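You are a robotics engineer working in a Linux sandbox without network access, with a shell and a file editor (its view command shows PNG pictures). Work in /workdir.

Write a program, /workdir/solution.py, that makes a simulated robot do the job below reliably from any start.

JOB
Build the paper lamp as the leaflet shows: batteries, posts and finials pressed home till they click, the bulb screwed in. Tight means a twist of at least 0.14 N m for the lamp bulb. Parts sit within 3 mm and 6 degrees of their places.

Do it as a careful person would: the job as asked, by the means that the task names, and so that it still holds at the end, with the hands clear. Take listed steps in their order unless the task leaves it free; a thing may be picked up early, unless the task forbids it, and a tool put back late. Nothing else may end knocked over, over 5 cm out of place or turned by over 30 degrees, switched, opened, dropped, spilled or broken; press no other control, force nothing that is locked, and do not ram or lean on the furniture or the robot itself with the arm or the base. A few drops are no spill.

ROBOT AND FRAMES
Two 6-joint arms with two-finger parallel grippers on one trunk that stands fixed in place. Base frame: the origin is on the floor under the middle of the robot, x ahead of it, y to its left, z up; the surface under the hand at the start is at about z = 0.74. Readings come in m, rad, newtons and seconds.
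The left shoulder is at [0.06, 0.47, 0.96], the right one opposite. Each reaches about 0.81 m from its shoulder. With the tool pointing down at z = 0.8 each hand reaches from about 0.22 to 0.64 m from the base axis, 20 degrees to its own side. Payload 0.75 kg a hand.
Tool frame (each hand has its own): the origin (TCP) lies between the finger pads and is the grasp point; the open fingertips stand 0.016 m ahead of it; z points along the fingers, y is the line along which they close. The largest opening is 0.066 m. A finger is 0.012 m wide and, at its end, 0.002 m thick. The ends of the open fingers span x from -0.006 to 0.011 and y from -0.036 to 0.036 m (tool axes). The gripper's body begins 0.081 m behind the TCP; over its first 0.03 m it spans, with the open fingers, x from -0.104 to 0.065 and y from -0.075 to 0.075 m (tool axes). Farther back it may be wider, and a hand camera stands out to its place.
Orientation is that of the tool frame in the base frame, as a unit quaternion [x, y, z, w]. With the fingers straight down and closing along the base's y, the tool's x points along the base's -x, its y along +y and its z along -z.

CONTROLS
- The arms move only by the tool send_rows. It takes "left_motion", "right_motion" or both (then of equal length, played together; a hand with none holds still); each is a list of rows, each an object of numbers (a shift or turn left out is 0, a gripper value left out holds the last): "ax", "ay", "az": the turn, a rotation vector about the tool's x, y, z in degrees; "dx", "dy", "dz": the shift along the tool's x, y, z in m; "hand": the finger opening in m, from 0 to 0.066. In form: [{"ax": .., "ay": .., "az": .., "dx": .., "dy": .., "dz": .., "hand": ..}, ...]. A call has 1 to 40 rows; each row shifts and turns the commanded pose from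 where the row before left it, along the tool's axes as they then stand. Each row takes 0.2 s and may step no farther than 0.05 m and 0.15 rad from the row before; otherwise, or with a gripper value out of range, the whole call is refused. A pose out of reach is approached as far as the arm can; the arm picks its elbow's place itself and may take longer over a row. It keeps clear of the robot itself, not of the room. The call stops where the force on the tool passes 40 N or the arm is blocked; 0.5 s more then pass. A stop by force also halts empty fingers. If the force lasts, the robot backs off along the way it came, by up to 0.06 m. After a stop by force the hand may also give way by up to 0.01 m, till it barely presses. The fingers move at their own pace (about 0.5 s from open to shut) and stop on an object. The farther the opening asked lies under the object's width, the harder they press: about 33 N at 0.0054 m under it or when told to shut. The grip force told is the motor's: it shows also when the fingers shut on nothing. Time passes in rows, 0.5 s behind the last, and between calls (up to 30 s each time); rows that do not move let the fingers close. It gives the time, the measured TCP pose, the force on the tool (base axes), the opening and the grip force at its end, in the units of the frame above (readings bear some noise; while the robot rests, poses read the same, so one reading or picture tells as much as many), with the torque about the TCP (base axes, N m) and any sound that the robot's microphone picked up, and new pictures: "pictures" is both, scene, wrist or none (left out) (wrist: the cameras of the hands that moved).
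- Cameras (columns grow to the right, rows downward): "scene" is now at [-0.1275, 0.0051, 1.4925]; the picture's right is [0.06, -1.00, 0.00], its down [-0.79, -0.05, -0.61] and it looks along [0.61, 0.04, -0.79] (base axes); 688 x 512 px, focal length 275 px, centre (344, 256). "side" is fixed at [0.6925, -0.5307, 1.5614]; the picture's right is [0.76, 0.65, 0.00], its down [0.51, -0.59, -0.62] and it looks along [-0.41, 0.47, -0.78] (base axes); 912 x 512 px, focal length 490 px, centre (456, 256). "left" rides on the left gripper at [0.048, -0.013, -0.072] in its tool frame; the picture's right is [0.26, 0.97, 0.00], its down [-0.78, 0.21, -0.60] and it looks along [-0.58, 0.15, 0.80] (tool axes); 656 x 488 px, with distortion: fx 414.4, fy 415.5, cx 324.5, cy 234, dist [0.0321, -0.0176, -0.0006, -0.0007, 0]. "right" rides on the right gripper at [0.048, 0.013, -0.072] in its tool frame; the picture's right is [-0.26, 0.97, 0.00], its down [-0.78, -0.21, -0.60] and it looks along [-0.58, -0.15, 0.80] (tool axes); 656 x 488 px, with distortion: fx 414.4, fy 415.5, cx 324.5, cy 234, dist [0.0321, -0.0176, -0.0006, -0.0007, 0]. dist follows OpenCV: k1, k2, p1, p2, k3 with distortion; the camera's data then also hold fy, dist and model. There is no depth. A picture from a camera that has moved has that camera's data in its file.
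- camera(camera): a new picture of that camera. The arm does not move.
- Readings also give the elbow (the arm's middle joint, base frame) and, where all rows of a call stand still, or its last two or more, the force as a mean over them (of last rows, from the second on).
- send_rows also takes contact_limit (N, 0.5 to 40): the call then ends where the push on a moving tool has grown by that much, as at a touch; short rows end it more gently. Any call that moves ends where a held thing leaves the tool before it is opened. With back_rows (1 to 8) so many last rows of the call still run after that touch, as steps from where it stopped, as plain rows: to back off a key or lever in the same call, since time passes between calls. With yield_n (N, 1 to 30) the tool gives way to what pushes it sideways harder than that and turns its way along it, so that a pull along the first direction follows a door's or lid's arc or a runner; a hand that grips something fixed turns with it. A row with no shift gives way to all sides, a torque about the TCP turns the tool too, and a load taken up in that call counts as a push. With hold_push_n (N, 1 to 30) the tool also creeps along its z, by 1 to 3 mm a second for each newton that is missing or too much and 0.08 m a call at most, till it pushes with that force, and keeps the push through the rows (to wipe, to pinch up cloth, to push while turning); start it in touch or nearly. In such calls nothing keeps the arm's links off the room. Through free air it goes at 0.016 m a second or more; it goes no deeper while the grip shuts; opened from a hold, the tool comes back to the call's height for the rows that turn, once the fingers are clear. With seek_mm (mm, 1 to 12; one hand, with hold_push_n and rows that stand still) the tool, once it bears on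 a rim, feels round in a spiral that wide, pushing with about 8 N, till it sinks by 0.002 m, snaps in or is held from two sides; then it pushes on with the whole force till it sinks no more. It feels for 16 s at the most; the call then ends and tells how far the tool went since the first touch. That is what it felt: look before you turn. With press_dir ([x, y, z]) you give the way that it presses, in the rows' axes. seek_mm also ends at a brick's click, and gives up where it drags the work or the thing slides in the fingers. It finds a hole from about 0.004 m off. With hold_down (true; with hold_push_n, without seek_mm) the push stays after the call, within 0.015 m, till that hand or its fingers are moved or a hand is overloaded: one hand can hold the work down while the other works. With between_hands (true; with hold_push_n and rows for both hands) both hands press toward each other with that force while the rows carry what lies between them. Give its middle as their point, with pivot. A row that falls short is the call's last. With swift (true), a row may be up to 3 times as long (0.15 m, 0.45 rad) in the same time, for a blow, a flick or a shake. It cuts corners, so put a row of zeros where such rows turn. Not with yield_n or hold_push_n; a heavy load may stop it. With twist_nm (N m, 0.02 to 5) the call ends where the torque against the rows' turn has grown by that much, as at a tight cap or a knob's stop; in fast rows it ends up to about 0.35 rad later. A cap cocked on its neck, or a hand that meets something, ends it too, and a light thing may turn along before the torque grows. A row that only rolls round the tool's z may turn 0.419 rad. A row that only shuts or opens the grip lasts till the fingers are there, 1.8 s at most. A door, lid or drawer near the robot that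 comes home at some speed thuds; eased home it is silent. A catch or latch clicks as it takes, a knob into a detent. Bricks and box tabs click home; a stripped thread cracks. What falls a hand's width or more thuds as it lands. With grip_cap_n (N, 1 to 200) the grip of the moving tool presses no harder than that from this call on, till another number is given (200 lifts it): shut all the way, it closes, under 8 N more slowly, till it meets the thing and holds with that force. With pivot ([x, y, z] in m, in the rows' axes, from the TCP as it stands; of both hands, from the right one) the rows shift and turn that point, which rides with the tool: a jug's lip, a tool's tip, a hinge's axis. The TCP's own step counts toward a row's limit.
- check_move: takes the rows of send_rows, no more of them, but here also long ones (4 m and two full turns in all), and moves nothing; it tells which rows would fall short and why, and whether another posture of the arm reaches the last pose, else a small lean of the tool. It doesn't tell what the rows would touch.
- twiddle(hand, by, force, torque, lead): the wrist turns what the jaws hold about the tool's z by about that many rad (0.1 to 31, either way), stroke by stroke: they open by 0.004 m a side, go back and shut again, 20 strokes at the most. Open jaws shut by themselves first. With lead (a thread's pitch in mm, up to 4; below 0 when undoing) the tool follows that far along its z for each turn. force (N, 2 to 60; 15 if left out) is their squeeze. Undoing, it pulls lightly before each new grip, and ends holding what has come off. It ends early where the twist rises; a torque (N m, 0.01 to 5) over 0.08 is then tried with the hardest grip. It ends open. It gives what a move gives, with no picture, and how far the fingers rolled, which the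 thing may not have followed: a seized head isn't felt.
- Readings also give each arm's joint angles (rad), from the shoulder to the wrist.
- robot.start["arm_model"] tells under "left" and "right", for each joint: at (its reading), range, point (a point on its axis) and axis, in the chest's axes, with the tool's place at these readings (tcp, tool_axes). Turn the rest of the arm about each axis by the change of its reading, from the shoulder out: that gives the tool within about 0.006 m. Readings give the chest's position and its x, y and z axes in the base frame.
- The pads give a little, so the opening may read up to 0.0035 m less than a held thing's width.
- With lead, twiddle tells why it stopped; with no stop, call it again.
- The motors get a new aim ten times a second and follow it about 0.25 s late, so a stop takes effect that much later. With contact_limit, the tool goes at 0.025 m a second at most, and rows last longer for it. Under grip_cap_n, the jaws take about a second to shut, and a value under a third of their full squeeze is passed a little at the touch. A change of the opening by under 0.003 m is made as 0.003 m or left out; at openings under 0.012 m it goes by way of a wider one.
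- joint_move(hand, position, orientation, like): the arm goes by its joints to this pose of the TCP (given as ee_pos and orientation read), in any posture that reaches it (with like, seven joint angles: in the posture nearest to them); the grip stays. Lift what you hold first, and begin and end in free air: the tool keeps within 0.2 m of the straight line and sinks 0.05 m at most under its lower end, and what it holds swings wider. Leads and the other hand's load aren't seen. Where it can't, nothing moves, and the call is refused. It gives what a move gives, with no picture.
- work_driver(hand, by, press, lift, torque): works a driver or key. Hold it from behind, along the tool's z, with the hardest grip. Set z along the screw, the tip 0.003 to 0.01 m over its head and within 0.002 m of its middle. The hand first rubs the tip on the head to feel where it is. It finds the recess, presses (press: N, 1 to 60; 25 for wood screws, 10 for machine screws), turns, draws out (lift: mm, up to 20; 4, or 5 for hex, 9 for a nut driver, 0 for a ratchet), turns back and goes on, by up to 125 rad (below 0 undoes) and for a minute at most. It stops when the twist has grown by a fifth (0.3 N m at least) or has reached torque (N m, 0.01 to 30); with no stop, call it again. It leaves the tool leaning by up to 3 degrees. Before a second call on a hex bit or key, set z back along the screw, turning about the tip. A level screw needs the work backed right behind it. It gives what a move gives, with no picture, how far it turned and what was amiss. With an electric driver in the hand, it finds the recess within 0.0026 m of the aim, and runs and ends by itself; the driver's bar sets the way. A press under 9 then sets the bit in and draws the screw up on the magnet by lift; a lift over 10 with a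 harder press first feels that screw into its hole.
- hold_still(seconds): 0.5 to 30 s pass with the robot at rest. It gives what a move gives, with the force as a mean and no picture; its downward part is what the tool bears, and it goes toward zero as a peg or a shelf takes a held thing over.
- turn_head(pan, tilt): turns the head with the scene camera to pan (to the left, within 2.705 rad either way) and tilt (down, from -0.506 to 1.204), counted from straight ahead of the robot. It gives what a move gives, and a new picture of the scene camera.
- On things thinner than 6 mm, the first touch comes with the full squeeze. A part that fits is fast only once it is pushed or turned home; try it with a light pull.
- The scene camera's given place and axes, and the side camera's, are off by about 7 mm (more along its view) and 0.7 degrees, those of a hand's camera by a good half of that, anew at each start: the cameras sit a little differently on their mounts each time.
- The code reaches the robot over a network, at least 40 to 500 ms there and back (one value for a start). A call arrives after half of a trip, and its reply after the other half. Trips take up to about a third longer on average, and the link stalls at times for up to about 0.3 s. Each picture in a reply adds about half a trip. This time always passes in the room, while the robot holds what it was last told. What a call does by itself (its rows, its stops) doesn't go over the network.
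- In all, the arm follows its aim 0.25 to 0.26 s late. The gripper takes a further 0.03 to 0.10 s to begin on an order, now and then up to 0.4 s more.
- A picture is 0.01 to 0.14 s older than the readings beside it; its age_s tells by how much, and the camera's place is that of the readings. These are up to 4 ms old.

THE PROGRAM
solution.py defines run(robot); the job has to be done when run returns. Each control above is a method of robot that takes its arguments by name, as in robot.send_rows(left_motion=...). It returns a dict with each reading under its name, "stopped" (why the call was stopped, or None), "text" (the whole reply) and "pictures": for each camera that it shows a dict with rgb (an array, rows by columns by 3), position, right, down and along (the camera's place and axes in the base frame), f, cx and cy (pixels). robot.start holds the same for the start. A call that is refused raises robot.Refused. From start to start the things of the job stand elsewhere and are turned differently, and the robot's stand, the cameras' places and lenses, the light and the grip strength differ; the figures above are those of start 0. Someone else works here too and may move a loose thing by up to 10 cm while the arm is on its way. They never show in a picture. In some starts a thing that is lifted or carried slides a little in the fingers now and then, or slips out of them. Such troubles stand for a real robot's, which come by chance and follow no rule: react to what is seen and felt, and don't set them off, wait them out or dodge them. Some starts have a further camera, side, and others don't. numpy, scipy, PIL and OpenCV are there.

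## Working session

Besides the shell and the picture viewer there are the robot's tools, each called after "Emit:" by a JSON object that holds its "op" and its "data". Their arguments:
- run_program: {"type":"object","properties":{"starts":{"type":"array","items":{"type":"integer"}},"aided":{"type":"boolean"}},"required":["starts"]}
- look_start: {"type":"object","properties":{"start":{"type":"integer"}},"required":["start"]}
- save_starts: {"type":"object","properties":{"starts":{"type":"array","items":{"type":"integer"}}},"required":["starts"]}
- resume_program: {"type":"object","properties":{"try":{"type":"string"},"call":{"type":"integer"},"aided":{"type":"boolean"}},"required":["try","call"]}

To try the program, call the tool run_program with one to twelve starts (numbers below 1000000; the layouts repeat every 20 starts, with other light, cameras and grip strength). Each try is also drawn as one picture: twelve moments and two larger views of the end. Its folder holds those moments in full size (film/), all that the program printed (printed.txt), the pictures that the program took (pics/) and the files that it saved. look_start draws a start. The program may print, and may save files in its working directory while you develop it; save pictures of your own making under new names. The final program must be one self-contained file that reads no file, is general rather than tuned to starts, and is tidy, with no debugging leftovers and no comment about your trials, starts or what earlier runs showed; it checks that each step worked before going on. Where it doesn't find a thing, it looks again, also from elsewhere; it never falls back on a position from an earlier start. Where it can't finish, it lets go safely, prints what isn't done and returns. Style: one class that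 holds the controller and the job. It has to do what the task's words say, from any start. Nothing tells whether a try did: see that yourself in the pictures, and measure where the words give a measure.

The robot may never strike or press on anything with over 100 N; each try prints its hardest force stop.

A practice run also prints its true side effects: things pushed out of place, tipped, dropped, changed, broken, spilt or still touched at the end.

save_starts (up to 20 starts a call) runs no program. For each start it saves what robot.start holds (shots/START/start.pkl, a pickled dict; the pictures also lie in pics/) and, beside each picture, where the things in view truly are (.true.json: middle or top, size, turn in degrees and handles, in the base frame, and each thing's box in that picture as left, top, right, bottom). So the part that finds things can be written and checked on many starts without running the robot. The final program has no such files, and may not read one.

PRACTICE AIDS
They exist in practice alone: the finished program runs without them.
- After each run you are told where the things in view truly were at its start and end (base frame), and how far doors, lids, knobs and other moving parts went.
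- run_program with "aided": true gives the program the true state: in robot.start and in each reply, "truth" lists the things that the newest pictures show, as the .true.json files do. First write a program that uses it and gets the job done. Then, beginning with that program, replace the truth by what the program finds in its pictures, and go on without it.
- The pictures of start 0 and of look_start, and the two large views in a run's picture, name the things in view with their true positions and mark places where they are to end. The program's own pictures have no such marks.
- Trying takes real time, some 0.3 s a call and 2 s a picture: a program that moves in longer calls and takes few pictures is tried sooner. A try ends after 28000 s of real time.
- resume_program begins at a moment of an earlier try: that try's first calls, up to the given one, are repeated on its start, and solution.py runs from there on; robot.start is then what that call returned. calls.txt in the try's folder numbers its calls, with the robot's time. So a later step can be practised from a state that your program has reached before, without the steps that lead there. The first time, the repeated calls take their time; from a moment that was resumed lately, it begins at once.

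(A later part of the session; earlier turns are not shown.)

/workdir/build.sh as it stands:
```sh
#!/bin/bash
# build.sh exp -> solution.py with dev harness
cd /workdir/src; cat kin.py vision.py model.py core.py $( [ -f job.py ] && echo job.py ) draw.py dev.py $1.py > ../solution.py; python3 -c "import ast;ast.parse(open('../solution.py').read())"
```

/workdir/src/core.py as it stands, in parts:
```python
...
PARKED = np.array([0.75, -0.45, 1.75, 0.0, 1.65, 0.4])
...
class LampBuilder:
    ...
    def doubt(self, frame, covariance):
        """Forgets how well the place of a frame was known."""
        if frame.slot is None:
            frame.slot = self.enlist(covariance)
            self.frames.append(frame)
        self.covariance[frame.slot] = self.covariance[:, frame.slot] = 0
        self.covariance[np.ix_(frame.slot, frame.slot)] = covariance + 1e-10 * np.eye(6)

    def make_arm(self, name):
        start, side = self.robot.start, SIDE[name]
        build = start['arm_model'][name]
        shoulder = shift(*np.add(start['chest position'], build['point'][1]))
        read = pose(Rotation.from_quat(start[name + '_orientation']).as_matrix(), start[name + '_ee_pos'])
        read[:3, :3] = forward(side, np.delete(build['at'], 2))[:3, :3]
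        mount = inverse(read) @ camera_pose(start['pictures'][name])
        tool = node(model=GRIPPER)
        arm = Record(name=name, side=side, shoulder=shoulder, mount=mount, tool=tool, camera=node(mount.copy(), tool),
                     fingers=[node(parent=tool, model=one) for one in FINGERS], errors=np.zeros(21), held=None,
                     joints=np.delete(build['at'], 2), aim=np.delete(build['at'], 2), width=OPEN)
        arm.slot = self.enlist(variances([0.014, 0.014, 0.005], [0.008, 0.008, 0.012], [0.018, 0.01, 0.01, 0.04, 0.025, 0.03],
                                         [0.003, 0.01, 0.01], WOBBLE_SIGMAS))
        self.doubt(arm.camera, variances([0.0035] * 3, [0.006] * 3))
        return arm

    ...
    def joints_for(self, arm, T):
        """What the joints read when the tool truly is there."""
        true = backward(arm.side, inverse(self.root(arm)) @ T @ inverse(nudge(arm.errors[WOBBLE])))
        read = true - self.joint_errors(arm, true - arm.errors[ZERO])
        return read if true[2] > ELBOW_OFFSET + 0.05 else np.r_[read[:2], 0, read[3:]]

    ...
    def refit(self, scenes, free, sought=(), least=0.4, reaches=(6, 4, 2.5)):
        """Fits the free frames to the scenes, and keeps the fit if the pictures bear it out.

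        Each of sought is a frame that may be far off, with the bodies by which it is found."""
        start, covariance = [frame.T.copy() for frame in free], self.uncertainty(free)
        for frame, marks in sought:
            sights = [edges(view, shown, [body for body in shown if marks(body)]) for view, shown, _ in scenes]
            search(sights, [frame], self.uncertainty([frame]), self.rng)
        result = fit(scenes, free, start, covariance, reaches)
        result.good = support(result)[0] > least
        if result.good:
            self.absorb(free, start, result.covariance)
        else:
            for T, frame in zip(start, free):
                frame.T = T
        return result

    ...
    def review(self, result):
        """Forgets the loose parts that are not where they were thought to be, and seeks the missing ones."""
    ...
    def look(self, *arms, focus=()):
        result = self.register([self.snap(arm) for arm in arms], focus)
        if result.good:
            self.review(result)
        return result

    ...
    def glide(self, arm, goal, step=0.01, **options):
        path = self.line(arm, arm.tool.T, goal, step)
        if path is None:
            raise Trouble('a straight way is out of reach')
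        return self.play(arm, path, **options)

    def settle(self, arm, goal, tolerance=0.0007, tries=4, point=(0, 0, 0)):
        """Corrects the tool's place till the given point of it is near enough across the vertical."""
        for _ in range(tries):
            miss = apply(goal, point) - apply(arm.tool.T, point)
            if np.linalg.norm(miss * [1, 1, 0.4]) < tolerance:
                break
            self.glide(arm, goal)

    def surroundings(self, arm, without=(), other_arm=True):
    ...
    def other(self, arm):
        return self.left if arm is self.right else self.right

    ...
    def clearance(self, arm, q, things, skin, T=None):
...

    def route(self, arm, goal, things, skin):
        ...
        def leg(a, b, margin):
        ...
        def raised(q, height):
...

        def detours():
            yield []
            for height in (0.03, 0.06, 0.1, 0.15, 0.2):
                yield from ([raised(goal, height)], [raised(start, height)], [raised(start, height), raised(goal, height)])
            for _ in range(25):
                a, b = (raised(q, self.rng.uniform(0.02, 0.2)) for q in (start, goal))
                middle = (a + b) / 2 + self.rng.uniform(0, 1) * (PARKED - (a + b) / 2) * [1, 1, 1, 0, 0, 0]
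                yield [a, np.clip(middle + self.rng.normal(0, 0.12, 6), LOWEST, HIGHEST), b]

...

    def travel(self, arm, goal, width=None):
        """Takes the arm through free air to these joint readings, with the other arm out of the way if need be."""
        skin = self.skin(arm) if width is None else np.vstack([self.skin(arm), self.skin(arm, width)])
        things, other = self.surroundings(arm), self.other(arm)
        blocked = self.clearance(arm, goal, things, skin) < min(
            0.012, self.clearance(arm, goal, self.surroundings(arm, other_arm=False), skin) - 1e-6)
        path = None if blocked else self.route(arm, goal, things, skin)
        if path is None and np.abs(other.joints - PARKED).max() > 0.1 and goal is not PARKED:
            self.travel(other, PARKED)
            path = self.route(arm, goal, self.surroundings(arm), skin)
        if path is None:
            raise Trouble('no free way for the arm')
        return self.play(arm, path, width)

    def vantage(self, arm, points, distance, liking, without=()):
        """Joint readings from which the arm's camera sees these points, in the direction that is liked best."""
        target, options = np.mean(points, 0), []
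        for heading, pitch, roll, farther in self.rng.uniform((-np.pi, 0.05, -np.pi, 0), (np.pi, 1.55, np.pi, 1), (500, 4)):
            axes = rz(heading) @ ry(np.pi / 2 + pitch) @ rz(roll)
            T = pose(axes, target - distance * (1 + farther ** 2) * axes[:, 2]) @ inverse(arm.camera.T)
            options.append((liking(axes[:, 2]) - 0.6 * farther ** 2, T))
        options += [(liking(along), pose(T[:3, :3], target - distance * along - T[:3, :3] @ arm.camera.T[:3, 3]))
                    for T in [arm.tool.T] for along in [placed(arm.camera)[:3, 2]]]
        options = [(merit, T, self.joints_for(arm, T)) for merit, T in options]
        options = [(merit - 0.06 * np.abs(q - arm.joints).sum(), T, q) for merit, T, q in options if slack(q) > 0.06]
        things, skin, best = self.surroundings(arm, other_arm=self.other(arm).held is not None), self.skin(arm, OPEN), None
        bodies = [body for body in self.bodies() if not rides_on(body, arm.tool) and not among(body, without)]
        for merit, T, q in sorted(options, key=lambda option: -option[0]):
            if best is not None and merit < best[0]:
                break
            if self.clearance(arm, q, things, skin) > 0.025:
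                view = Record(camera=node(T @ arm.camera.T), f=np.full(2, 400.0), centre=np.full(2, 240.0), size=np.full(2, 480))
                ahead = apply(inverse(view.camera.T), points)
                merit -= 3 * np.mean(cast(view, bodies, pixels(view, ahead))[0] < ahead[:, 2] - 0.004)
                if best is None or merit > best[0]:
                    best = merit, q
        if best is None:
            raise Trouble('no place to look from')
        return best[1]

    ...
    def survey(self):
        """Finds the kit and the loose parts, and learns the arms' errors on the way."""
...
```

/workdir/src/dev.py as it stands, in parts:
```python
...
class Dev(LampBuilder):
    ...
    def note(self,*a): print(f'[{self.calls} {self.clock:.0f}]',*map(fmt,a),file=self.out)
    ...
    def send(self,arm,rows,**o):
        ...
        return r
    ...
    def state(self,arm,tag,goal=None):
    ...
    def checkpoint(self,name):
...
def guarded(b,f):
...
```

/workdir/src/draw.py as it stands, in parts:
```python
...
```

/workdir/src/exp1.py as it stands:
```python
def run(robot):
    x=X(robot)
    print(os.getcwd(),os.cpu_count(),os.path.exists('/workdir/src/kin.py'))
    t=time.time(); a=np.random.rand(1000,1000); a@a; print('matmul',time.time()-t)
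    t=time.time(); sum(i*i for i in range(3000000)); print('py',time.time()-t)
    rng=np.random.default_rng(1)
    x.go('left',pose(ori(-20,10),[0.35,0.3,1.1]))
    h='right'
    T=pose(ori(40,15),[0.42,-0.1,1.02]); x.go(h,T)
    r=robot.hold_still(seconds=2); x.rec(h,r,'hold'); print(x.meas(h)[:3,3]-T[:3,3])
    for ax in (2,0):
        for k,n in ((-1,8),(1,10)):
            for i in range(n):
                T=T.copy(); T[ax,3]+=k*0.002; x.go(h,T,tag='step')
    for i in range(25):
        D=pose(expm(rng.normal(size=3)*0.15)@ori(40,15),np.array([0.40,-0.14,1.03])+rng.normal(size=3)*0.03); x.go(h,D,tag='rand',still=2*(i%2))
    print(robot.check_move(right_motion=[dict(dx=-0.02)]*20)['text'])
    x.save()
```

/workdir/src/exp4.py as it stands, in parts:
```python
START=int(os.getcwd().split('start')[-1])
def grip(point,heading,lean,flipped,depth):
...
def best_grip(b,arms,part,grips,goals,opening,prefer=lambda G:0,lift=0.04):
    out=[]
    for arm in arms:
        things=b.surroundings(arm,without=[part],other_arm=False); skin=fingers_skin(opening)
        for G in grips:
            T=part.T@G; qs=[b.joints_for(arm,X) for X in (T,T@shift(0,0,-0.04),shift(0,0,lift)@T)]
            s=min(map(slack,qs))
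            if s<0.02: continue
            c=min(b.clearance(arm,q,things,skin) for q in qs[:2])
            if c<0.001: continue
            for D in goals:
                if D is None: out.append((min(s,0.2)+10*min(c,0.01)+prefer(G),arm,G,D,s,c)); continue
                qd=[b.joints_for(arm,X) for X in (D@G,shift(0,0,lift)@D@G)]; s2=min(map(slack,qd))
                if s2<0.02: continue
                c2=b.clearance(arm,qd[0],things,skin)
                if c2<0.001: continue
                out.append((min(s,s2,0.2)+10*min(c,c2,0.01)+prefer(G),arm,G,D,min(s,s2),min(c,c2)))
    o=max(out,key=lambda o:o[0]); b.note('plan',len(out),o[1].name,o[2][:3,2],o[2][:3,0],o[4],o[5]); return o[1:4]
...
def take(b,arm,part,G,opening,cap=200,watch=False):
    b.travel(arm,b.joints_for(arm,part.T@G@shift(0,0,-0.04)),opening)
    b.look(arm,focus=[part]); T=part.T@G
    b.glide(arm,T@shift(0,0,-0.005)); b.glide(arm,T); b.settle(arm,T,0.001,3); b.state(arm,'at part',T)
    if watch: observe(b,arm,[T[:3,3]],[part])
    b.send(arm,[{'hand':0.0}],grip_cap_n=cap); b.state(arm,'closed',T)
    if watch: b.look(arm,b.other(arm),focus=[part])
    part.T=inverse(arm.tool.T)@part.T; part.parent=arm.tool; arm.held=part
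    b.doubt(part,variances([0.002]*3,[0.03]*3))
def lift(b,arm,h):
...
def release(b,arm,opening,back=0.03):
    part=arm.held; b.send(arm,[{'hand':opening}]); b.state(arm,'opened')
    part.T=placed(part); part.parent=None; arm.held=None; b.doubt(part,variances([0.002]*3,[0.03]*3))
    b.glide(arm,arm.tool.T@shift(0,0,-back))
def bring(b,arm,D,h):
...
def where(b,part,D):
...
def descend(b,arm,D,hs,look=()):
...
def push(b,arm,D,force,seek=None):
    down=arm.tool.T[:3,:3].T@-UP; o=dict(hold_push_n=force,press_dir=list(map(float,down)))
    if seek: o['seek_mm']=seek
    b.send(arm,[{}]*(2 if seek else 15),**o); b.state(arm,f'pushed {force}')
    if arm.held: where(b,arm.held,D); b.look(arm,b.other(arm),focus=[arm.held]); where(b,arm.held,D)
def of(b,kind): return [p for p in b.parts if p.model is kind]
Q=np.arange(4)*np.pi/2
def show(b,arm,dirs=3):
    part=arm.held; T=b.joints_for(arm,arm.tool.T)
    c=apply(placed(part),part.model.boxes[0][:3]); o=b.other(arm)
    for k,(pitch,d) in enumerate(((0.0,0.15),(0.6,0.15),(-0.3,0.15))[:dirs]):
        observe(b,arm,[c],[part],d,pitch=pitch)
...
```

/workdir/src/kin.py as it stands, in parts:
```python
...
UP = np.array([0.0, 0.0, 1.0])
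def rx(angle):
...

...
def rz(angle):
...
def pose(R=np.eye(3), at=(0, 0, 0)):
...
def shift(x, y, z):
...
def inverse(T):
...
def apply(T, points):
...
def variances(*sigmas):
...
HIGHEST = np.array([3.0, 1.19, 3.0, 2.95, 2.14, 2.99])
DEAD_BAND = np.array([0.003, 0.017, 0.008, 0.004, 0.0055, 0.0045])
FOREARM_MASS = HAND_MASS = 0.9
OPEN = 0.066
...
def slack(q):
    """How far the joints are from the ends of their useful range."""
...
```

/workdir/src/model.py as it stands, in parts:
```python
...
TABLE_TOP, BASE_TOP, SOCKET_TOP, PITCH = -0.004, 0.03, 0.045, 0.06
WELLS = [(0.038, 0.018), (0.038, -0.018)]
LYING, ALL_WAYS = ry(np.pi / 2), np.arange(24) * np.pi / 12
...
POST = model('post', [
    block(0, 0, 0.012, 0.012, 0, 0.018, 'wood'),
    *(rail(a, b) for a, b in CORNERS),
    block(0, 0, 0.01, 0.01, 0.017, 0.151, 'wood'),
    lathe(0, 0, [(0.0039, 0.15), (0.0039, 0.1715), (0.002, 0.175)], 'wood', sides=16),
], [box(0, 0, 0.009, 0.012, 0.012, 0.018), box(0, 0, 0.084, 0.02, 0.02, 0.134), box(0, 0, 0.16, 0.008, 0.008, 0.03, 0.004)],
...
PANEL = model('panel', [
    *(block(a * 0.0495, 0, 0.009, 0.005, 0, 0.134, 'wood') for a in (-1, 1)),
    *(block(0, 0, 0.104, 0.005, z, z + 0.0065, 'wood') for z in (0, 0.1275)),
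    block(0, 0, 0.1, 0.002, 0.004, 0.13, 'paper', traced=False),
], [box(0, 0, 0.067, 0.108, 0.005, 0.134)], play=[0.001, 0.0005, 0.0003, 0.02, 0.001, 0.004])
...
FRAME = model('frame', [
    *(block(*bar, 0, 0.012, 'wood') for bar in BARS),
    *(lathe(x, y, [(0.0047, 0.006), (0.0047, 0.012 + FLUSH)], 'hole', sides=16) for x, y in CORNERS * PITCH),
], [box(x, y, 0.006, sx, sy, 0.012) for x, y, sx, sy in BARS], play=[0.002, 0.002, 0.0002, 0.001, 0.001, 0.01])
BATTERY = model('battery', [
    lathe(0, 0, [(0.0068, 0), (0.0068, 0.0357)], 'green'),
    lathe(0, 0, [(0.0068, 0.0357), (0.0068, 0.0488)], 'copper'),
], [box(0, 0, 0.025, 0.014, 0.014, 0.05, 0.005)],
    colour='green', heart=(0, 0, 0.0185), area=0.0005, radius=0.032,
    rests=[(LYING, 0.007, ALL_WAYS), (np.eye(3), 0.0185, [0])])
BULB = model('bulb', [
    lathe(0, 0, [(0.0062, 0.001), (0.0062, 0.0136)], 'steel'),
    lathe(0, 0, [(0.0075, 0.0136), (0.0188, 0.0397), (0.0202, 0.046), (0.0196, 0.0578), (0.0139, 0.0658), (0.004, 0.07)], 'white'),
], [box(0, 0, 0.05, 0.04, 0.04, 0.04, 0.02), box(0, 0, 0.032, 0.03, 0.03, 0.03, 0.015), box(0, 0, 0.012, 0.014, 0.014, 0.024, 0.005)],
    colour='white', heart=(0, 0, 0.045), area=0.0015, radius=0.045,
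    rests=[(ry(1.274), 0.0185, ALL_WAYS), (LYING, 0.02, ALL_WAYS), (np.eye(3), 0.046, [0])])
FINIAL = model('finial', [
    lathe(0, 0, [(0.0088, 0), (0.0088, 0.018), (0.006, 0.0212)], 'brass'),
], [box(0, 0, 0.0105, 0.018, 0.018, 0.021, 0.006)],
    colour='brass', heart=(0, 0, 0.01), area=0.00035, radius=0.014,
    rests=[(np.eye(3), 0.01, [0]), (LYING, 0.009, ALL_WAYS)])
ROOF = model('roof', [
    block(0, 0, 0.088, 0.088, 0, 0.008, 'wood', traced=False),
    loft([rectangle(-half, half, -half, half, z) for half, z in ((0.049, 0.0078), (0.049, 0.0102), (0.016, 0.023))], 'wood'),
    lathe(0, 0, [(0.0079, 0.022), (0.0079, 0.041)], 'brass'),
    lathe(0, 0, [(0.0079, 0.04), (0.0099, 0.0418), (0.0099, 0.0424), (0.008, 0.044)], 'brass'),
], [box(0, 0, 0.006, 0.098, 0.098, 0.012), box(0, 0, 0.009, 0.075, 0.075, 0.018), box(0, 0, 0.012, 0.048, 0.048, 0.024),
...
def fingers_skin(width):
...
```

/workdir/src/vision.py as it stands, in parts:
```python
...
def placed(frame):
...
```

```bash
cd /workdir; cut -d' ' -f3- runs/008_start0/dev.txt | sed 's/^S //'; cut -d' ' -f3- runs/008_start1/dev.txt| sed 's/^S //' | head -48
```

```text
kit [0.5044 0.0006 0.7469] 0.8603
left [ 0.8153  0.1846  1.8076 -0.9259  0.4988  1.197 ]
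right [ 0.7726  0.2621  1.5522 -0.3648  0.8154  0.6602]
  2   0   0   0   0   0 |   -0  -14    8   -1    2    6 |   -1   -9    3    2    0    0
  2   0   0   0   0   0 |    3  -14    8   -1    1    6 |    1   -9    3    1    1    3
  2   0   0   0   0   0 |    3  -13    8    2    1    1 |    4   -8    2   -1    0    7
  2   0   0   0   0   0 |    5  -13    8    2    1    1 |    4   -8    2    6    0   -2
  2   0   0   0   0   0 |    9  -12    7    0    1    4 |    5   -8    2    6    0   -2
  2   0   0   0   0   0 |    9  -12    6    9    1   -5 |    6   -8    2    6    1   -2
  2   0   0   0   0   0 |   12  -11    6    9    0   -5 |    9   -7   -0    6    1    0
 -2  -0  -0  -0  -0  -0 |   12  -11    6    9    1   -5 |    9   -7   -0    6    1    0
 -2  -0  -0  -0  -0  -0 |   12  -11    6    7    1   -5 |    9   -7   -0    6    1    0
 -2  -0  -0  -0  -0  -0 |    8  -11    6    9   -0   -8 |    7   -6    0    8    2   -5
 -2  -0  -0  -0  -0  -0 |    4  -10    5   11   -4  -12 |    6   -6    0    8    1   -5
 -2  -0  -0  -0  -0  -0 |    4  -10    5   13    3  -12 |    4   -5   -1    9    1   -9
 -2  -0  -0  -0  -0  -0 |    3  -10    4   14    3  -13 |    4   -6   -0    2    1    0
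 -2  -0  -0  -0  -0  -0 |    3  -10    4   14    3  -13 |    2   -5   -0    2    2    0
 -2  -0  -0  -0  -0  -0 |    0   -9    3   14    3  -13 |   -1   -5   -0    2    2   -2
 -2  -0  -0  -0  -0  -0 |   -4   -9    4   14    1  -15 |   -3   -4   -0    2    1   -4
 -2  -0  -0  -0  -0  -0 |   -6   -9    4   14   -2  -17 |   -7   -4    0    6    2   -7
  2   0   0   0   0   0 |   -7   -9    4   14   -2  -17 |   -7   -4    0    6    2   -7
  2   0   0   0   0   0 |   -5   -9    4   14   -3  -17 |   -7   -4    0    6    2   -7
  2   0   0   0   0   0 |   -4   -8    4   14   -3  -13 |   -7   -3    0    6    2   -7
  0   0   0   0   0   0 |   -4   -8    4   14   -3  -13 |   -6   -4    1    6    1   -5
  0   0   0   0   0   0 |   -4   -8    4   14   -3  -13 |   -5   -4    2    4    2   -5
  0   0   5   0   0   0 |   -3   -8    4    7   -3   -6 |   -4   -3    4    2    1   -2
  0   0   5   0   0   0 |   -1   -7    7    2    1   -1 |   -4   -4    8    2   -2    0
  0   0   5   0   0   0 |   -1   -7   15  -12    2   11 |   -4   -3   18    2   -2    3
  0   0   5   0   0   0 |   -1   -6   18    4   -1   -3 |   -3   -3   22    2   -4    2
  0   0   5   0   0   0 |   -1   -7   22   -5    1    4 |   -2   -3   23    2    0    2
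  0   0   5   0   0   0 |   -0   -6   25    4    4    1 |   -2   -3   32    2   -2    2
  0   0   5   0   0   0 |   -0   -6   33   -3    5    4 |    1   -3   37   -5   -1   10
 -0  -0  -5  -0  -0  -0 |    0   -5   33    4    5    1 |    1   -3   38   -5   -1   10
 -0  -0  -5  -0  -0  -0 |   -0   -5   32    4   -1   -5 |    0   -3   35    6    0   -5
 -0  -0  -5  -0  -0  -0 |   -0   -5   31    4   -1   -5 |   -0   -3   29    8    1   -5
 -0  -0  -5  -0  -0  -0 |    0   -6   24   11    2  -10 |   -0   -3   23    6    2   -5
 -0  -0  -5  -0  -0  -0 |   -0   -5   17   16    4  -17 |   -0   -3   18    6    2   -5
 -0  -0  -5  -0  -0  -0 |   -0   -5   15   -6    1    8 |   -1   -2    9    6    1   -5
 -0  -0  -5  -0  -0  -0 |   -0   -5   13    0    2    1 |   -0   -2    7    2    3   -4
 -0  -0  -5  -0  -0  -0 |   -0   -5    3   11    3  -10 |   -0   -2   -5    6    3   -5
 -0  -0  -5  -0  -0  -0 |   -0   -5   -0   13    4  -10 |   -1   -2   -6    4    2   -4
 -0  -0  -5  -0  -0  -0 |   -0   -5   -2   -0    5    2 |   -1   -2   -9    4    2   -4
  0   0   5   0   0   0 |   -0   -5   -3   -6   -0    8 |   -1   -2   -9    2    1   -2
  0   0   5   0   0   0 |    0   -5   -3   -1    4    4 |   -1   -1   -8    6    3   -5
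  0   0   5   0   0   0 |    1   -4    1   -5    3    6 |   -0   -2    0    6    2   -4
  0   0   0   0   0   0 |    1   -4    2   -5    3    6 |   -1   -1    0    6    2   -4
  0   0   0   0   0   0 |    1   -4    2   -5    3    6 |   -1   -2    1    6    1   -4
  0   0   0   0   4   0 |    1   -4    3    2    5    4 |   -1   -1    2    6    1   -4
  0   0   0   0   4   0 |    1   -4    3    4    5    1 |   -1   -1    2    4    2   -4
  0   0   0   0   4   0 |    0   -4    4    4    4    1 |   -1   -1    1    4   12   -2
  0   0   0   0   4   0 |   -0   -3    4    2   13    1 |   -1   -1    1    4   12   -2
  0   0   0   0   4   0 |   -0   -4    5   11   16   -8 |   -1   -1    3    4   12   -2
  0   0   0   0   4   0 |   -0   -3    4    4   25   -1 |   -1   -1    2    4   26   -2
  0   0   0   0   4   0 |   -0   -3    3    4   25    1 |   -1   -1    2    6   26   -2
 -0  -0  -0  -0  -4  -0 |   -0   -3    4    4   25    1 |   -2   -1    2    6   26   -2
 -0  -0  -0  -0  -4  -0 |    1   -3    4   -0   20    1 |   -1   -1    2    1   23    2
 -0  -0  -0  -0  -4  -0 |    1   -3    4   -0   20    1 |   -1   -1    2    1   22    2
 -0  -0  -0  -0  -4  -0 |    2   -3    3   -0   19    1 |   -1   -1    2    1   22    2
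 -0  -0  -0  -0  -4  -0 |    2   -3    4   -3   15    1 |   -2   -1    1    5    8   -4
 -0  -0  -0  -0  -4  -0 |    2   -3    4   -3   15    1 |   -2   -1    1    6    7   -4
 -0  -0  -0  -0  -4  -0 |    1   -3    4    9    4   -5 |   -1   -0   -2    6    8   -5
 -0  -0  -0  -0  -4  -0 |    1   -3    3   13    4  -10 |   -2   -1   -2    2    3    0
 -0  -0  -0  -0  -4  -0 |    1   -3    2   13   -1  -13 |   -1   -1   -2    1    4    0
 -0  -0  -0  -0  -4  -0 |    1   -2    2   14   -1  -15 |   -2   -0   -1    4  -14   -2
  0   0   0   0   4   0 |    1   -2    1   14   -0  -17 |   -2    0    1    1  -14    0
  0   0   0   0   4   0 |   -1   -2    1   14   -3  -17 |   -1    0    2    6   -6   -5
  0   0   0   0   4   0 |   -1   -2    2   14   -4  -17 |   -1    0    2    6   -6   -5
  0   0   0   0   0   0 |   -1   -2    2   -3   -3    8 |   -1    0    2    6   -6   -7
  0   0   0   0   0   0 |   -1   -2    3   -3   -2    8 |   -1    0    2    6   -5   -7
cpu 2.029 real 112.2 MB 155
kit [ 0.4867 -0.0435  0.748 ] 0.8662
left [ 0.9251  0.2508  1.7086 -0.9411  0.6048  1.2691]
right [ 0.7185  0.126   1.7403 -0.3433  0.7461  0.6068]
  0   8   0   0   0   0 |   -1   -7    7   -6   -8    5 |    2   -3    5   -3    0    6
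  0   8   0   0   0   0 |   -1   -0    7  -10   -8    8 |    2    4    4   -3    0    6
  0   8   0   0   0   0 |   -1   11    5   -1   -5    1 |    1   11    4   -4   -2    6
  0   8   0   0   0   0 |   -1   19    5   -3   -3    3 |    2   20    4   -9   -2    6
  0   8   0   0   0   0 |   -0   28    3   -6    1    5 |    2   27    3   -2   -1    3
  0   8   0   0   0   0 |   -1   34    3   -6   -3    8 |    1   37    2   -7   -2    3
  0   8   0   0   0   0 |   -1   41    3   -8   -5    6 |    1   45    1   -5   -2    6
 -0  -8  -0  -0  -0  -0 |   -1   41    4   -1   -4   -4 |    1   45    0   -9   -2   10
 -0  -8  -0  -0  -0  -0 |   -1   41    4   -6   -4    1 |    1   45   -1   -7    3    8
 -0  -8  -0  -0  -0  -0 |   -1   40    3   -6   -5    3 |    1   44   -1   -9    3    8
 -0  -8  -0  -0  -0  -0 |   -1   40    3   -8   -5    6 |    2   44   -2   -9    3    8
 -0  -8  -0  -0  -0  -0 |   -1   37    3   -2   -5    3 |    1   42   -3   -9    0    8
 -0  -8  -0  -0  -0  -0 |   -1   30    2   -4   -3    6 |    1   35   -2   -7    3    8
 -0  -8  -0  -0  -0  -0 |   -1   22    1   -4    0    6 |    2   26   -4   -9    5    8
 -0  -8  -0  -0  -0  -0 |   -1   11    2   -6   -3    6 |    2   18   -4   -9    5    8
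 -0  -8  -0  -0  -0  -0 |    0    3    2   -8   -1    8 |    2   10   -4   -9    6   10
 -0  -8  -0  -0  -0  -0 |   -0   -4    2    4   -5   -8 |    2    1   -4   -9    5   10
  0   8   0   0   0   0 |   -0   -5    2   -6   -5    5 |    2    0   -4   -9    1   10
  0   8   0   0   0   0 |   -0   -5    2  -15   -5   15 |    1   -0   -3   -5   -0   10
  0   8   0   0   0   0 |    0   -4    1   -1    1    3 |    2   -0   -3   -9    0   12
  0   0   0   0   0   0 |    0   -4    1   -1    1    3 |    2   -0   -2   -9    0   12
  0   0   0   0   0   0 |    0   -4    1   -1    0    3 |    2   -0   -2   -9    0   12
  0   0   0   5   0   0 |    0   -4    1   -1    0    3 |    1   -0   -2   -3    0   12
  0   0   0   5   0   0 |    0   -4    1   -4    1   13 |    1    0   -3    2    2   12
  0   0   0   5   0   0 |    0   -4    1   10   -5    3 |    1    0   -3    5    2   12
  0   0   0   5   0   0 |   -1   -4    2   25   -5   -6 |    2   -0   -2    9    2   12
  0   0   0   5   0   0 |   -1   -4    2   25   -5   -6 |    2   -0   -3   14    2   12
  0   0   0   5   0   0 |   -1   -4    2   25   -5   -4 |    2    1   -4   18    1   12
  0   0   0   5   0   0 |   -1   -4    1   39   -3   -6 |    2    0   -4   24    1   12
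 -0  -0  -0  -5  -0  -0 |   -1   -4    1   23   -4    6 |    2    1   -4   26    2   10
 -0  -0  -0  -5  -0  -0 |   -0   -4    1   24   -3   -1 |    2    1   -4   21    5    8
 -0  -0  -0  -5  -0  -0 |   -0   -4    1   23   -4   -1 |    1    0   -4   21    4    8
 -0  -0  -0  -5  -0  -0 |   -1   -4    2   16   -5   -1 |    1    0   -4   12    4    8
 -0  -0  -0  -5  -0  -0 |   -1   -4    1   17   -5   -1 |    1    0   -4   12    3    5
 -0  -0  -0  -5  -0  -0 |   -0   -4    0    1   -6    1 |    2    0   -4   -7    3   12
 -0  -0  -0  -5  -0  -0 |   -1   -4    0    3   -6    1 |    2    0   -4   -7    3   12
 -0  -0  -0  -5  -0  -0 |   -1   -4    1  -11   -5   10 |    2    0   -4   -7    3    5
 -0  -0  -0  -5  -0  -0 |   -1   -4    1  -15   -6    5 |    2    0   -4   -7    3    5
 -0  -0  -0  -5  -0  -0 |   -1   -4    1  -15   -6    5 |    1    1   -4  -26    7   13
  0   0   0   5   0   0 |   -1   -4    1  -15   -6    5 |    2    1   -4  -16    5   12
  0   0   0   5   0   0 |   -1   -4    1  -17   -6    6 |    2    1   -4  -16    5   12
  0   0   0   5   0   0 |   -1   -4    1   -3   -6    1 |    2    1   -4  -16    5   12
  0   0   0   0   0   0 |   -1   -4    1   -3   -6    1 |    2    1   -4  -16    5   12
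  0   0   0   0   0   0 |   -1   -4    1   -3   -6    1 |    2    1   -4  -16    4   12
  0   0   0   0   0   5 |   -1   -4    1   -2   -6    1 |    1    2   -4   -5    3   12
```

```bash
cd /workdir; python3 - <<'E'
import re
s=open('src/core.py').read()
s=s.replace("if path is None and np.abs(other.joints - PARKED).max() > 0.1 and goal is not PARKED:","if path is None and not other.busy and np.abs(other.joints - PARKED).max() > 0.1 and goal is not PARKED:")
s=s.replace("other_arm=self.other(arm).held is not None)","other_arm=self.other(arm).busy)")
s=s.replace("errors=np.zeros(21), held=None,","errors=np.zeros(21), held=None, busy=False,")
s=s.replace("if result.good:\n            self.review(result)\n        return result","if result.good and not focus:\n            self.review(result)\n        return result")
open('src/core.py','w').write(s)
s=open('src/kin.py').read()
s=s.replace("[0.003, 0.017, 0.008, 0.004, 0.0055, 0.0045]","[0.002, 0.017, 0.005, 0.004, 0.005, 0.004]")
open('src/kin.py','w').write(s)
s=open('src/exp4.py').read()
s=s[:s.index('def show')]
s=s.replace("    b.look(arm,focus=[part]); T=part.T@G","    arm.busy=True; b.look(arm,focus=[part]); T=part.T@G").replace("part.parent=None; arm.held=None;","part.parent=None; arm.held=None; arm.busy=False;")
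s=s.replace("if c<0.001: continue","if c<-0.001: continue")
s=s.replace("b.state(arm,f'pushed {force}')","b.state(arm,f'pushed {force}'); arm.aim=arm.joints.copy() if b.reply['stopped'] else arm.aim")
open('src/explib.py','w').write(s)
E
cat > src/exp6.py <<'E'
def level(part):
    z=part.T[:3,2]
    if abs(z[2])<0.9: y=np.cross(UP,z); y/=np.linalg.norm(y); part.T=pose(np.c_[np.cross(y,z),y,z],part.T[:3,3])
def shoot(b,o,point,wish,focus=(),d=0.125):
    wish=np.array(wish,float)/np.linalg.norm(wish)
    try: b.travel(o,b.vantage(o,[point],d,lambda a:6*a@wish,b.parts),OPEN)
    except Trouble as t: b.note('no observer',t); return
    b.look(o,*([b.other(o)] if b.other(o).held else []),focus=focus or [b.parts[0]])
def present(b,arm,G,spot,tilts=(0,)):
    best=[]
    for a in ALL_WAYS:
        for t in tilts:
            D=pose(rx(t)@rz(a),spot); q=b.joints_for(arm,D@G); z=(D@G)[:3,2]
            if slack(q)>0.1: best.append((z[1]*arm.side,a,q))
    b.travel(arm,max(best,key=lambda o:o[0])[2])
def posts(b):
    for p,w in (((-0.06,0.06,0.03),(0.3,-0.3,-1)),((-0.06,0.06,0.03),(0.7,-0.7,-1)),((0.02,0,0.035),(0,-0.5,-1)),((-0.155,0.15,0.155),(0.1,-0.3,-1)),((-0.155,0.15,0.15),(1,0,-0.6))):
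        shoot(b,b.left,p,w)
    part=of(b,POST)[0]
    arm,G,D=best_grip(b,[b.left],part,[grip((0,0,0.13),h,l,f,0.006) for h in Q for l in np.arange(0.9,1.6,0.1) for f in(0,1)],[None],0.04)
    take(b,arm,part,G,0.04); lift(b,arm,0.04); b.look(arm,focus=[part])
    present(b,arm,G,(-0.12,0.0,0.14),); P=placed(part); o=b.right
    for z,w in ((0.01,(0,1,0)),(0.01,(1,1,0.5)),(0.01,(1,0.2,0)),(0.09,(0,1,0))): shoot(b,o,apply(P,[0,0,z]),w,[part])
    b.checkpoint('handover')
    P=placed(part); things=b.surroundings(o,without=[part]); c=[]
    for h in Q:
        for l in np.arange(0.9,1.7,0.1):
            for f in (0,1):
                G2=grip((0,0,0.055),h,l,f,0.006); q=b.joints_for(o,P@G2)
                if slack(q)>0.05: c.append((b.clearance(o,q,things,fingers_skin(0.04))-0.01*abs(l-1),h,l,f,G2))
    c=max(c,key=lambda o:o[0]); b.note('second grip',c[:4]); G2=c[4]
    b.travel(o,b.joints_for(o,P@G2@shift(0,0,-0.04)),0.04); b.look(o,arm,focus=[part]); T=placed(part)@G2
    b.glide(o,T); b.settle(o,T,0.001,3); b.state(o,'at part',T); b.look(o,arm,focus=[part])
    b.send(o,[{'hand':0.0}]); b.state(o,'closed',T); o.busy=True
    b.send(arm,[{'hand':0.04}]); P=placed(part); part.parent=o.tool; part.T=inverse(o.tool.T)@P; o.held=part; arm.held=None; arm.busy=False; b.doubt(part,variances([0.002]*3,[0.03]*3))
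    b.glide(arm,arm.tool.T@shift(0,0,-0.04)); b.look(o,arm,focus=[part])
    D=max((shift(-PITCH,-PITCH,0.013)@pose(rz(a)) for a in Q),key=lambda D:slack(b.joints_for(o,D@G2)))
    b.travel(arm,PARKED); bring(b,o,D,0.03); b.checkpoint('post')
    descend(b,o,D,[0.022,0.02,0.019],[0.019]); push(b,o,D,8,3); release(b,o,0.04); b.look(o,arm,focus=[part]); where(b,part,D)
def small(b):
    part=of(b,BULB)[0]; level(part)
    arm,G,D=best_grip(b,b.arms,part,[grip((0,0,0.05),h,l,f,0.006) for h in ALL_WAYS for l in np.arange(0.6,1.0,0.1) for f in(0,1)],[shift(0,0,0.033)@pose(rz(a)) for a in ALL_WAYS],0.06)
    take(b,arm,part,G,0.06,cap=15); lift(b,arm,0.06); b.look(arm,focus=[part]); o=b.other(arm)
    present(b,arm,G,(-0.1,0.0,0.17)); P=placed(part)
    for z,w in ((0.015,(0,o.side,0)),(0.01,(1,o.side,0.5))): shoot(b,o,apply(P,[0,0,z]),w,[part])
    b.travel(o,PARKED); bring(b,arm,D,0.025); b.checkpoint('bulb')
    descend(b,arm,D,[0.016,0.014,0.011,0.008,0.005,0.002],[0.014,0.008,0.002])
    push(b,arm,D,5,3); b.checkpoint('bulbin')
def battery(b):
    for k,part in enumerate(of(b,BATTERY)):
        level(part); D0=shift(*WELLS[k],0.012)
        try: arm,G,D=best_grip(b,b.arms,part,[grip((0,0,0.04),0,l,f,d) for l in np.arange(0.4,1.5,0.1) for f in(0,1) for d in (0.011,0.013)],[D0@pose(rz(a)) for a in ALL_WAYS],0.03)
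        except ValueError: b.note('no plan'); continue
        take(b,arm,part,G,0.03); lift(b,arm,0.06); b.look(arm,focus=[part]); o=b.other(arm)
        present(b,arm,G,(-0.1,0.0,0.17)); P=placed(part)
        for z,w in ((0.015,(0,o.side,0)),(0.01,(1,o.side,0.5))): shoot(b,o,apply(P,[0,0,z]),w,[part])
        b.travel(o,PARKED); bring(b,arm,D,0.03); b.checkpoint(f'battery{k}')
        descend(b,arm,D,[0.022,0.02,0.019],[0.019]); push(b,arm,D,10,3)
        release(b,arm,0.022); b.look(arm,b.other(arm),focus=[part]); where(b,part,D); b.travel(arm,PARKED)
def others(b):
    for kind,grips,opening,spot,views in (
        (FINIAL,[grip((0,0,0.012),h,l,f,0.008) for h in ALL_WAYS for l in np.arange(0.2,1.0,0.1) for f in(0,1)],0.04,(-0.05,0,0.25),[((0,0,0),(0,-1,0)),((0,0,0),(0.3,-1,1)),((0,0,0),(0.3,-1,2))]),
        (ROOF,[grip((0,0,0.032),h,l,f,0.011) for h in ALL_WAYS for l in np.arange(0.2,1.0,0.1) for f in(0,1)],0.04,(-0.05,0,0.25),[((0,0,0),(0,-1,0)),((0,0,0),(0.3,-1,1))]),
        (PANEL,[grip((0,0,0.129),h,l,f,0.011) for h in(0,np.pi) for l in np.arange(0.2,1.3,0.1) for f in(0,1)],0.025,(-0.05,0,0.13),[((0.05,0,0),(0,-1,0)),((-0.05,0,0),(1,-0.3,0.3)),((0.05,0,0.13),(0.5,-1,-0.5))])):
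        part=of(b,kind)[0]; home=part.T.copy()
        arm,G,D=best_grip(b,[b.right],part,grips,[None],opening); o=b.left
        take(b,arm,part,G,opening); lift(b,arm,0.05); b.look(arm,focus=[part]); present(b,arm,G,spot); P=placed(part)
        for p,w in views: shoot(b,o,apply(P,p),w,[part],0.14)
        b.travel(o,PARKED)
        if kind is PANEL: break
        b.travel(arm,b.joints_for(arm,shift(0,0,0.03)@home@inverse(part.T))); descend(b,arm,home,[0.005,0]); release(b,arm,opening)
def frame(b):
    part=of(b,FRAME)[0]; arm=b.left; o=b.right
    shoot(b,arm,(-0.06,0.28,0.024),(0.3,-0.3,-1))
    arm,G,D=best_grip(b,[arm],part,[pose(rz(a))@grip((0,0.0607,0.006),h,l,f,0.006) for a in Q for h in(0,np.pi) for l in np.arange(0.2,1.0,0.1) for f in(0,1)],[shift(0,0,0.165)],0.05)
    take(b,arm,part,G,0.05); lift(b,arm,0.03); b.doubt(part,variances([0.003]*3,[0.06]*3)); b.look(arm,focus=[part]); where(b,part,D)
    b.travel(arm,b.joints_for(arm,shift(0,0,0.2)@G)); b.doubt(part,variances([0.003]*3,[0.06]*3)); P=placed(part)
    for p,w in (((0,-0.03,0),(0,1,-0.7)),((0,-0.06,0),(0,1,0.0)),((-0.06,-0.06,0),(1,1,1)),((0,0,0),(1,0.3,0))): shoot(b,o,apply(P,p),w,[part],0.16); where(b,part,D)
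def exp(b):
    b.survey()
    {0:posts,1:battery,2:frame,5:small,8:others}[START](b)
def run(robot): guarded(Dev(robot),exp)
E
sed -i 's/dev.py \$1.py/dev.py $(for f in "$@"; do echo $f.py; done)/' build.sh; ./build.sh explib exp6;  python3 tools/dry.py 0 700 | cut -c1-200;python3 tools/dry.py 2 700 | cut -c1-200
```

```text
osts
    b.travel(o,b.joints_for(o,P@G2@shift(0,0,-0.04)),0.04); b.look(o,arm,focus=[part]); T=placed(part)@G2
    ~~~~~~~~^^^^^^^^^^^^^^^^^^^^^^^^^^^^^^^^^^^^^^^^^^^^^^
  File "/workdir/solution.py", line 1146, in travel
    raise Trouble('no free way for the arm')
Trouble: no free way for the arm

1.5999999999999999), 0)
[35 119] Traceback (most recent call last):
  File "/workdir/solution.py", line 1265, in guarded
    try: f(b)
         ~^^^
  File "/workdir/solution.py", line 1408, in exp
    {0:posts,1:battery,2:frame,5:small,8:others}[START](b)
    ~~~~~~~~~~~~~~~~~~~~~~~~~~~~~~~~~~~~~~~~~~~~~~~~~~~^^^
  File "/workdir/solution.py", line 1359, in posts
    b.travel(o,b.joints_for(o,P@G2@shift(0,0,-0.04)),0.04); b.look(o,arm,focus=[part]); T=placed(part)@G2
    ~~~~~~~~^^^^^^^^^^^^^^^^^^^^^^^^^^^^^^^^^^^^^^^^^^^^^^
  File "/workdir/solution.py", line 1146, in travel
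    raise Trouble('no free way for the arm')
Trouble: no free way for the arm

[35 119] cpu 7.037 real 6.046 MB 152

-0.2] T [-0.04, 0.01, 0.0] w 0 0
[25 66] lifted left at [ 60.7 222.8  54.1] F [0.3, -0.3, -0.2] T [-0.04, 0.01, 0.0] w 0 0
[25 66] frame off [  -0.  220. -123.] axis [  -0.   -0. 1000.] inhand [  7.7 -60.7   9.7] [-0.783 -0.    -0.622]
[27 73] frame off [-0.  0. 35.] axis [  -0.   -0. 1000.] inhand [  7.7 -60.7   9.7] [-0.783 -0.    -0.622]
[28 76] frame off [-0.  0. 35.] axis [  -0.   -0. 1000.] inhand [  7.7 -60.7   9.7] [-0.783 -0.    -0.622]
[29 83] frame off [-0.  0. 35.] axis [  -0.   -0. 1000.] inhand [  7.7 -60.7   9.7] [-0.783 -0.    -0.622]
[30 86] frame off [-0.  0. 35.] axis [  -0.   -0. 1000.] inhand [  7.7 -60.7   9.7] [-0.783 -0.    -0.622]
[30 86] cpu 5.402 real 4.371 MB 152
```

```bash
cd /workdir; grep "second grip" /tmp/dry/start0/dev.txt; python3 - <<'E'
s=open('/workdir/src/exp6.py').read()
s=s.replace("np.arange(0.9,1.7,0.1)","np.arange(0.9,2.0,0.1)").replace("grip((0,0,0.055),h,l,f,0.006)","grip((0,0,0.06),h,l,f,0.008)").replace("(-0.12,0.0,0.14),)","(-0.1,0.0,0.16),)")
s=s.replace("c.append((b.clearance(o,q,things,fingers_skin(0.04))-0.01*abs(l-1),h,l,f,G2))","c.append((b.clearance(o,q,things,fingers_skin(0.04))-0.003*abs(l-1),h,l,f,G2)); b.note(c[-1][:4])")
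open('/workdir/src/exp6.py','w').write(s)
E
./build.sh explib exp6;  python3 tools/dry.py 0 100 >/dev/null; grep -A60 "CHECKPOINT hand" /tmp/dry/start0/dev.txt | sed 's/np.float64//g' | cut -c1-130; grep plan /tmp/dry/start0/dev.txt
```

```text
[35 119] second grip (np.float64(0.044000000000000004), np.float64(1.5707963267948966), np.float64(1.5999999999999999), 0)
[34 112] CHECKPOINT handover call 34
[34 112] ((0.0031552727557236804), (1.5707963267948966), (0.9), 0)
[34 112] ((-0.003250991900120759), (1.5707963267948966), (0.9), 1)
[34 112] ((0.011924093365954139), (1.5707963267948966), (1.0), 0)
[34 112] ((0.006234830895469473), (1.5707963267948966), (1.0), 1)
[34 112] ((0.019745320824145467), (1.5707963267948966), (1.1), 0)
[34 112] ((0.015140562984008095), (1.5707963267948966), (1.1), 1)
[34 112] ((0.02110886918458737), (1.5707963267948966), (1.2), 0)
[34 112] ((0.023816905564113797), (1.5707963267948966), (1.2), 1)
[34 112] ((0.026499909167389948), (1.5707963267948966), (1.2999999999999998), 0)
[34 112] ((0.032160657840100956), (1.5707963267948966), (1.2999999999999998), 1)
[34 112] ((0.033513669597179475), (1.5707963267948966), (1.4), 0)
[34 112] ((0.03934957503190637), (1.5707963267948966), (1.4), 1)
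[34 112] ((0.043012370759984334), (1.5707963267948966), (1.5), 0)
[34 112] ((0.046117815245285895), (1.5707963267948966), (1.5), 1)
[34 112] ((0.0482), (1.5707963267948966), (1.5999999999999999), 0)
[34 112] ((0.0482), (1.5707963267948966), (1.5999999999999999), 1)
[34 112] ((0.047900000000000005), (1.5707963267948966), (1.6999999999999997), 0)
[34 112] ((0.047900000000000005), (1.5707963267948966), (1.6999999999999997), 1)
[34 112] ((0.0476), (1.5707963267948966), (1.7999999999999998), 0)
[34 112] ((0.0476), (1.5707963267948966), (1.7999999999999998), 1)
[34 112] ((0.0473), (1.5707963267948966), (1.9), 0)
[34 112] ((0.0473), (1.5707963267948966), (1.9), 1)
[34 112] ((0.02342023449384526), (3.141592653589793), (0.9), 0)
[34 112] ((0.014906118721623845), (3.141592653589793), (0.9), 1)
[34 112] ((0.028657778213824772), (3.141592653589793), (1.0), 0)
[34 112] ((0.021993960294242252), (3.141592653589793), (1.0), 1)
[34 112] ((0.03387345147604542), (3.141592653589793), (1.1), 0)
[34 112] ((0.026992806287943445), (3.141592653589793), (1.1), 1)
[34 112] ((0.03841208176357701), (3.141592653589793), (1.2), 0)
[34 112] ((0.018994517662056856), (3.141592653589793), (1.2), 1)
[34 112] ((0.04205583716127068), (3.141592653589793), (1.2999999999999998), 0)
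[34 112] ((0.008258914342397951), (3.141592653589793), (1.2999999999999998), 1)
[34 112] ((0.044704658618566165), (3.141592653589793), (1.4), 0)
[34 112] ((-0.004551520848819933), (3.141592653589793), (1.4), 1)
[34 112] ((0.04394363051599841), (3.141592653589793), (1.5), 0)
[34 112] ((-0.015423670693598332), (3.141592653589793), (1.5), 1)
[34 112] ((0.041260063751227594), (3.141592653589793), (1.5999999999999999), 0)
[34 112] ((-0.0064023190742896665), (3.141592653589793), (1.5999999999999999), 1)
[34 112] ((0.020324182343446726), (3.141592653589793), (1.6999999999999997), 0)
[34 112] ((-0.0005720828928611234), (3.141592653589793), (1.6999999999999997), 1)
[34 112] ((-0.0016762084030761543), (3.141592653589793), (1.7999999999999998), 0)
[34 112] ((-0.007615817983318503), (3.141592653589793), (1.7999999999999998), 1)
[34 112] ((-0.022746592960187797), (3.141592653589793), (1.9), 0)
[34 112] ((-0.028311586650895212), (3.141592653589793), (1.9), 1)
[34 112] second grip ((0.0482), (1.5707963267948966), (1.5999999999999999), 0)
[34 112] Traceback (most recent call last):
  File "/workdir/solution.py", line 1265, in guarded
    try: f(b)
         ~^^^
  File "/workdir/solution.py", line 1408, in exp
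    {0:posts,1:battery,2:frame,5:small,8:others}[START](b)
    ~~~~~~~~~~~~~~~~~~~~~~~~~~~~~~~~~~~~~~~~~~~~~~~~~~~^^^
  File "/workdir/solution.py", line 1359, in posts
    b.travel(o,b.joints_for(o,P@G2@shift(0,0,-0.04)),0.04); b.look(o,arm,focus=[part]); T=placed(part)@G2
    ~~~~~~~~^^^^^^^^^^^^^^^^^^^^^^^^^^^^^^^^^^^^^^^^^^^^^^
  File "/workdir/solution.py", line 1146, in travel
    raise Trouble('no free way for the arm')
Trouble: no free way for the arm

[34 112] cpu 6.937 real 5.968 MB 151
[24 74] plan 14 left [ 0.7833  0.     -0.6216] [-0.6216  0.     -0.7833] 0.6454 0.01809
```

```bash
cd /workdir; python3 - <<'E'
s=open('src/core.py').read()
a=s.index("        def detours():"); b=s.index("    def travel(")
s=s[:a]+'''        def follow(corners, margin):
            path = []
            for a, b in zip(corners, corners[1:]):
                steps = leg(a, b, margin)
                if steps is None:
                    return None
                path += steps + steps[-1:]
            return path[:-1]

        def detours(margin):
            yield [start, goal]
            for height in (0.03, 0.06, 0.1, 0.15, 0.2):
                a, b = raised(start, height), raised(goal, height)
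                yield from ([start, b, goal], [start, a, goal], [start, a, b, goal])
            trees = [[start]], [[goal]]
            for turn in range(160):
                tree, facing = trees[turn % 2], trees[1 - turn % 2]
                way = tree[int(len(tree) * self.rng.random() ** 0.5)]
                via = raised(way[-1], self.rng.uniform(0, 0.06))
                via = via + self.rng.uniform(0, 0.6) * (PARKED - via) + self.rng.normal(0, 0.3 * self.rng.random(), 6)
                if slack(via) > 0 and leg(way[-1], via, margin):
                    tree.append(way + [via])
                    rest = min(facing, key=lambda other: np.abs(other[-1] - via)[:3].sum())
                    if leg(via, rest[-1], margin):
                        yield (tree[-1] + rest[::-1])[::-1 if turn % 2 else 1]

        paths = (follow(corners, margin) for margin in (0.025, 0.01) for corners in detours(margin))
        return next((path for path in paths if path is not None), None)

'''+s[b:]
open('src/core.py','w').write(s)
s=open('/workdir/src/exp6.py').read()
s=s.replace("; b.note(c[-1][:4])","").replace("-0.003*abs(l-1)","-0.05*abs(l-1.15)")
open('/workdir/src/exp6.py','w').write(s)
E
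./build.sh explib exp6;  python3 tools/dry.py 0 700 | cut -c1-200;  grep "second grip" /tmp/dry/start0/dev.txt; python3 tools/dry.py 2 200 | cut -c1-200
```

```text
1000.] inhand [58.9  0.  29.7] [-0.932  0.    -0.362]
[46 137] post off [ 0.1 -0.  19. ] axis [  -0.    0. 1000.] inhand [58.9  0.  29.7] [-0.932  0.    -0.362]
[47 138] pushed 8 right at [-59.9 -66.4  97.7] F [0.1, 0.8, 0.8] T [0.0, -0.05, -0.01] w 0 0
[47 138] post off [ 0.1 -0.  19. ] axis [  -0.    0. 1000.] inhand [58.9  0.  29.7] [-0.932  0.    -0.362]
[47 138] post off [ 0.1 -0.  19. ] axis [  -0.    0. 1000.] inhand [58.9  0.  29.7] [-0.932  0.    -0.362]
[48 139] opened right at [-59.9 -66.4  97.7] F [0.1, 0.8, 0.8] T [0.0, -0.05, -0.01] w 0.04 0
[49 141] post off [ 0.1 -0.  19. ] axis [  -0.    0. 1000.] inhand [-59.9 -60.   32. ] [-0.  0.  1.]
[49 141] cpu 5.915 real 4.936 MB 152

[34 111] second grip (np.float64(0.03651208176357701), np.float64(3.141592653589793), np.float64(1.2), 0)
1000.] inhand [  7.7 -60.7   9.7] [-0.783 -0.    -0.622]
[30 86] frame off [-0.  0. 35.] axis [  -0.   -0. 1000.] inhand [  7.7 -60.7   9.7] [-0.783 -0.    -0.622]
[30 86] cpu 6.129 real 5.238 MB 152
```

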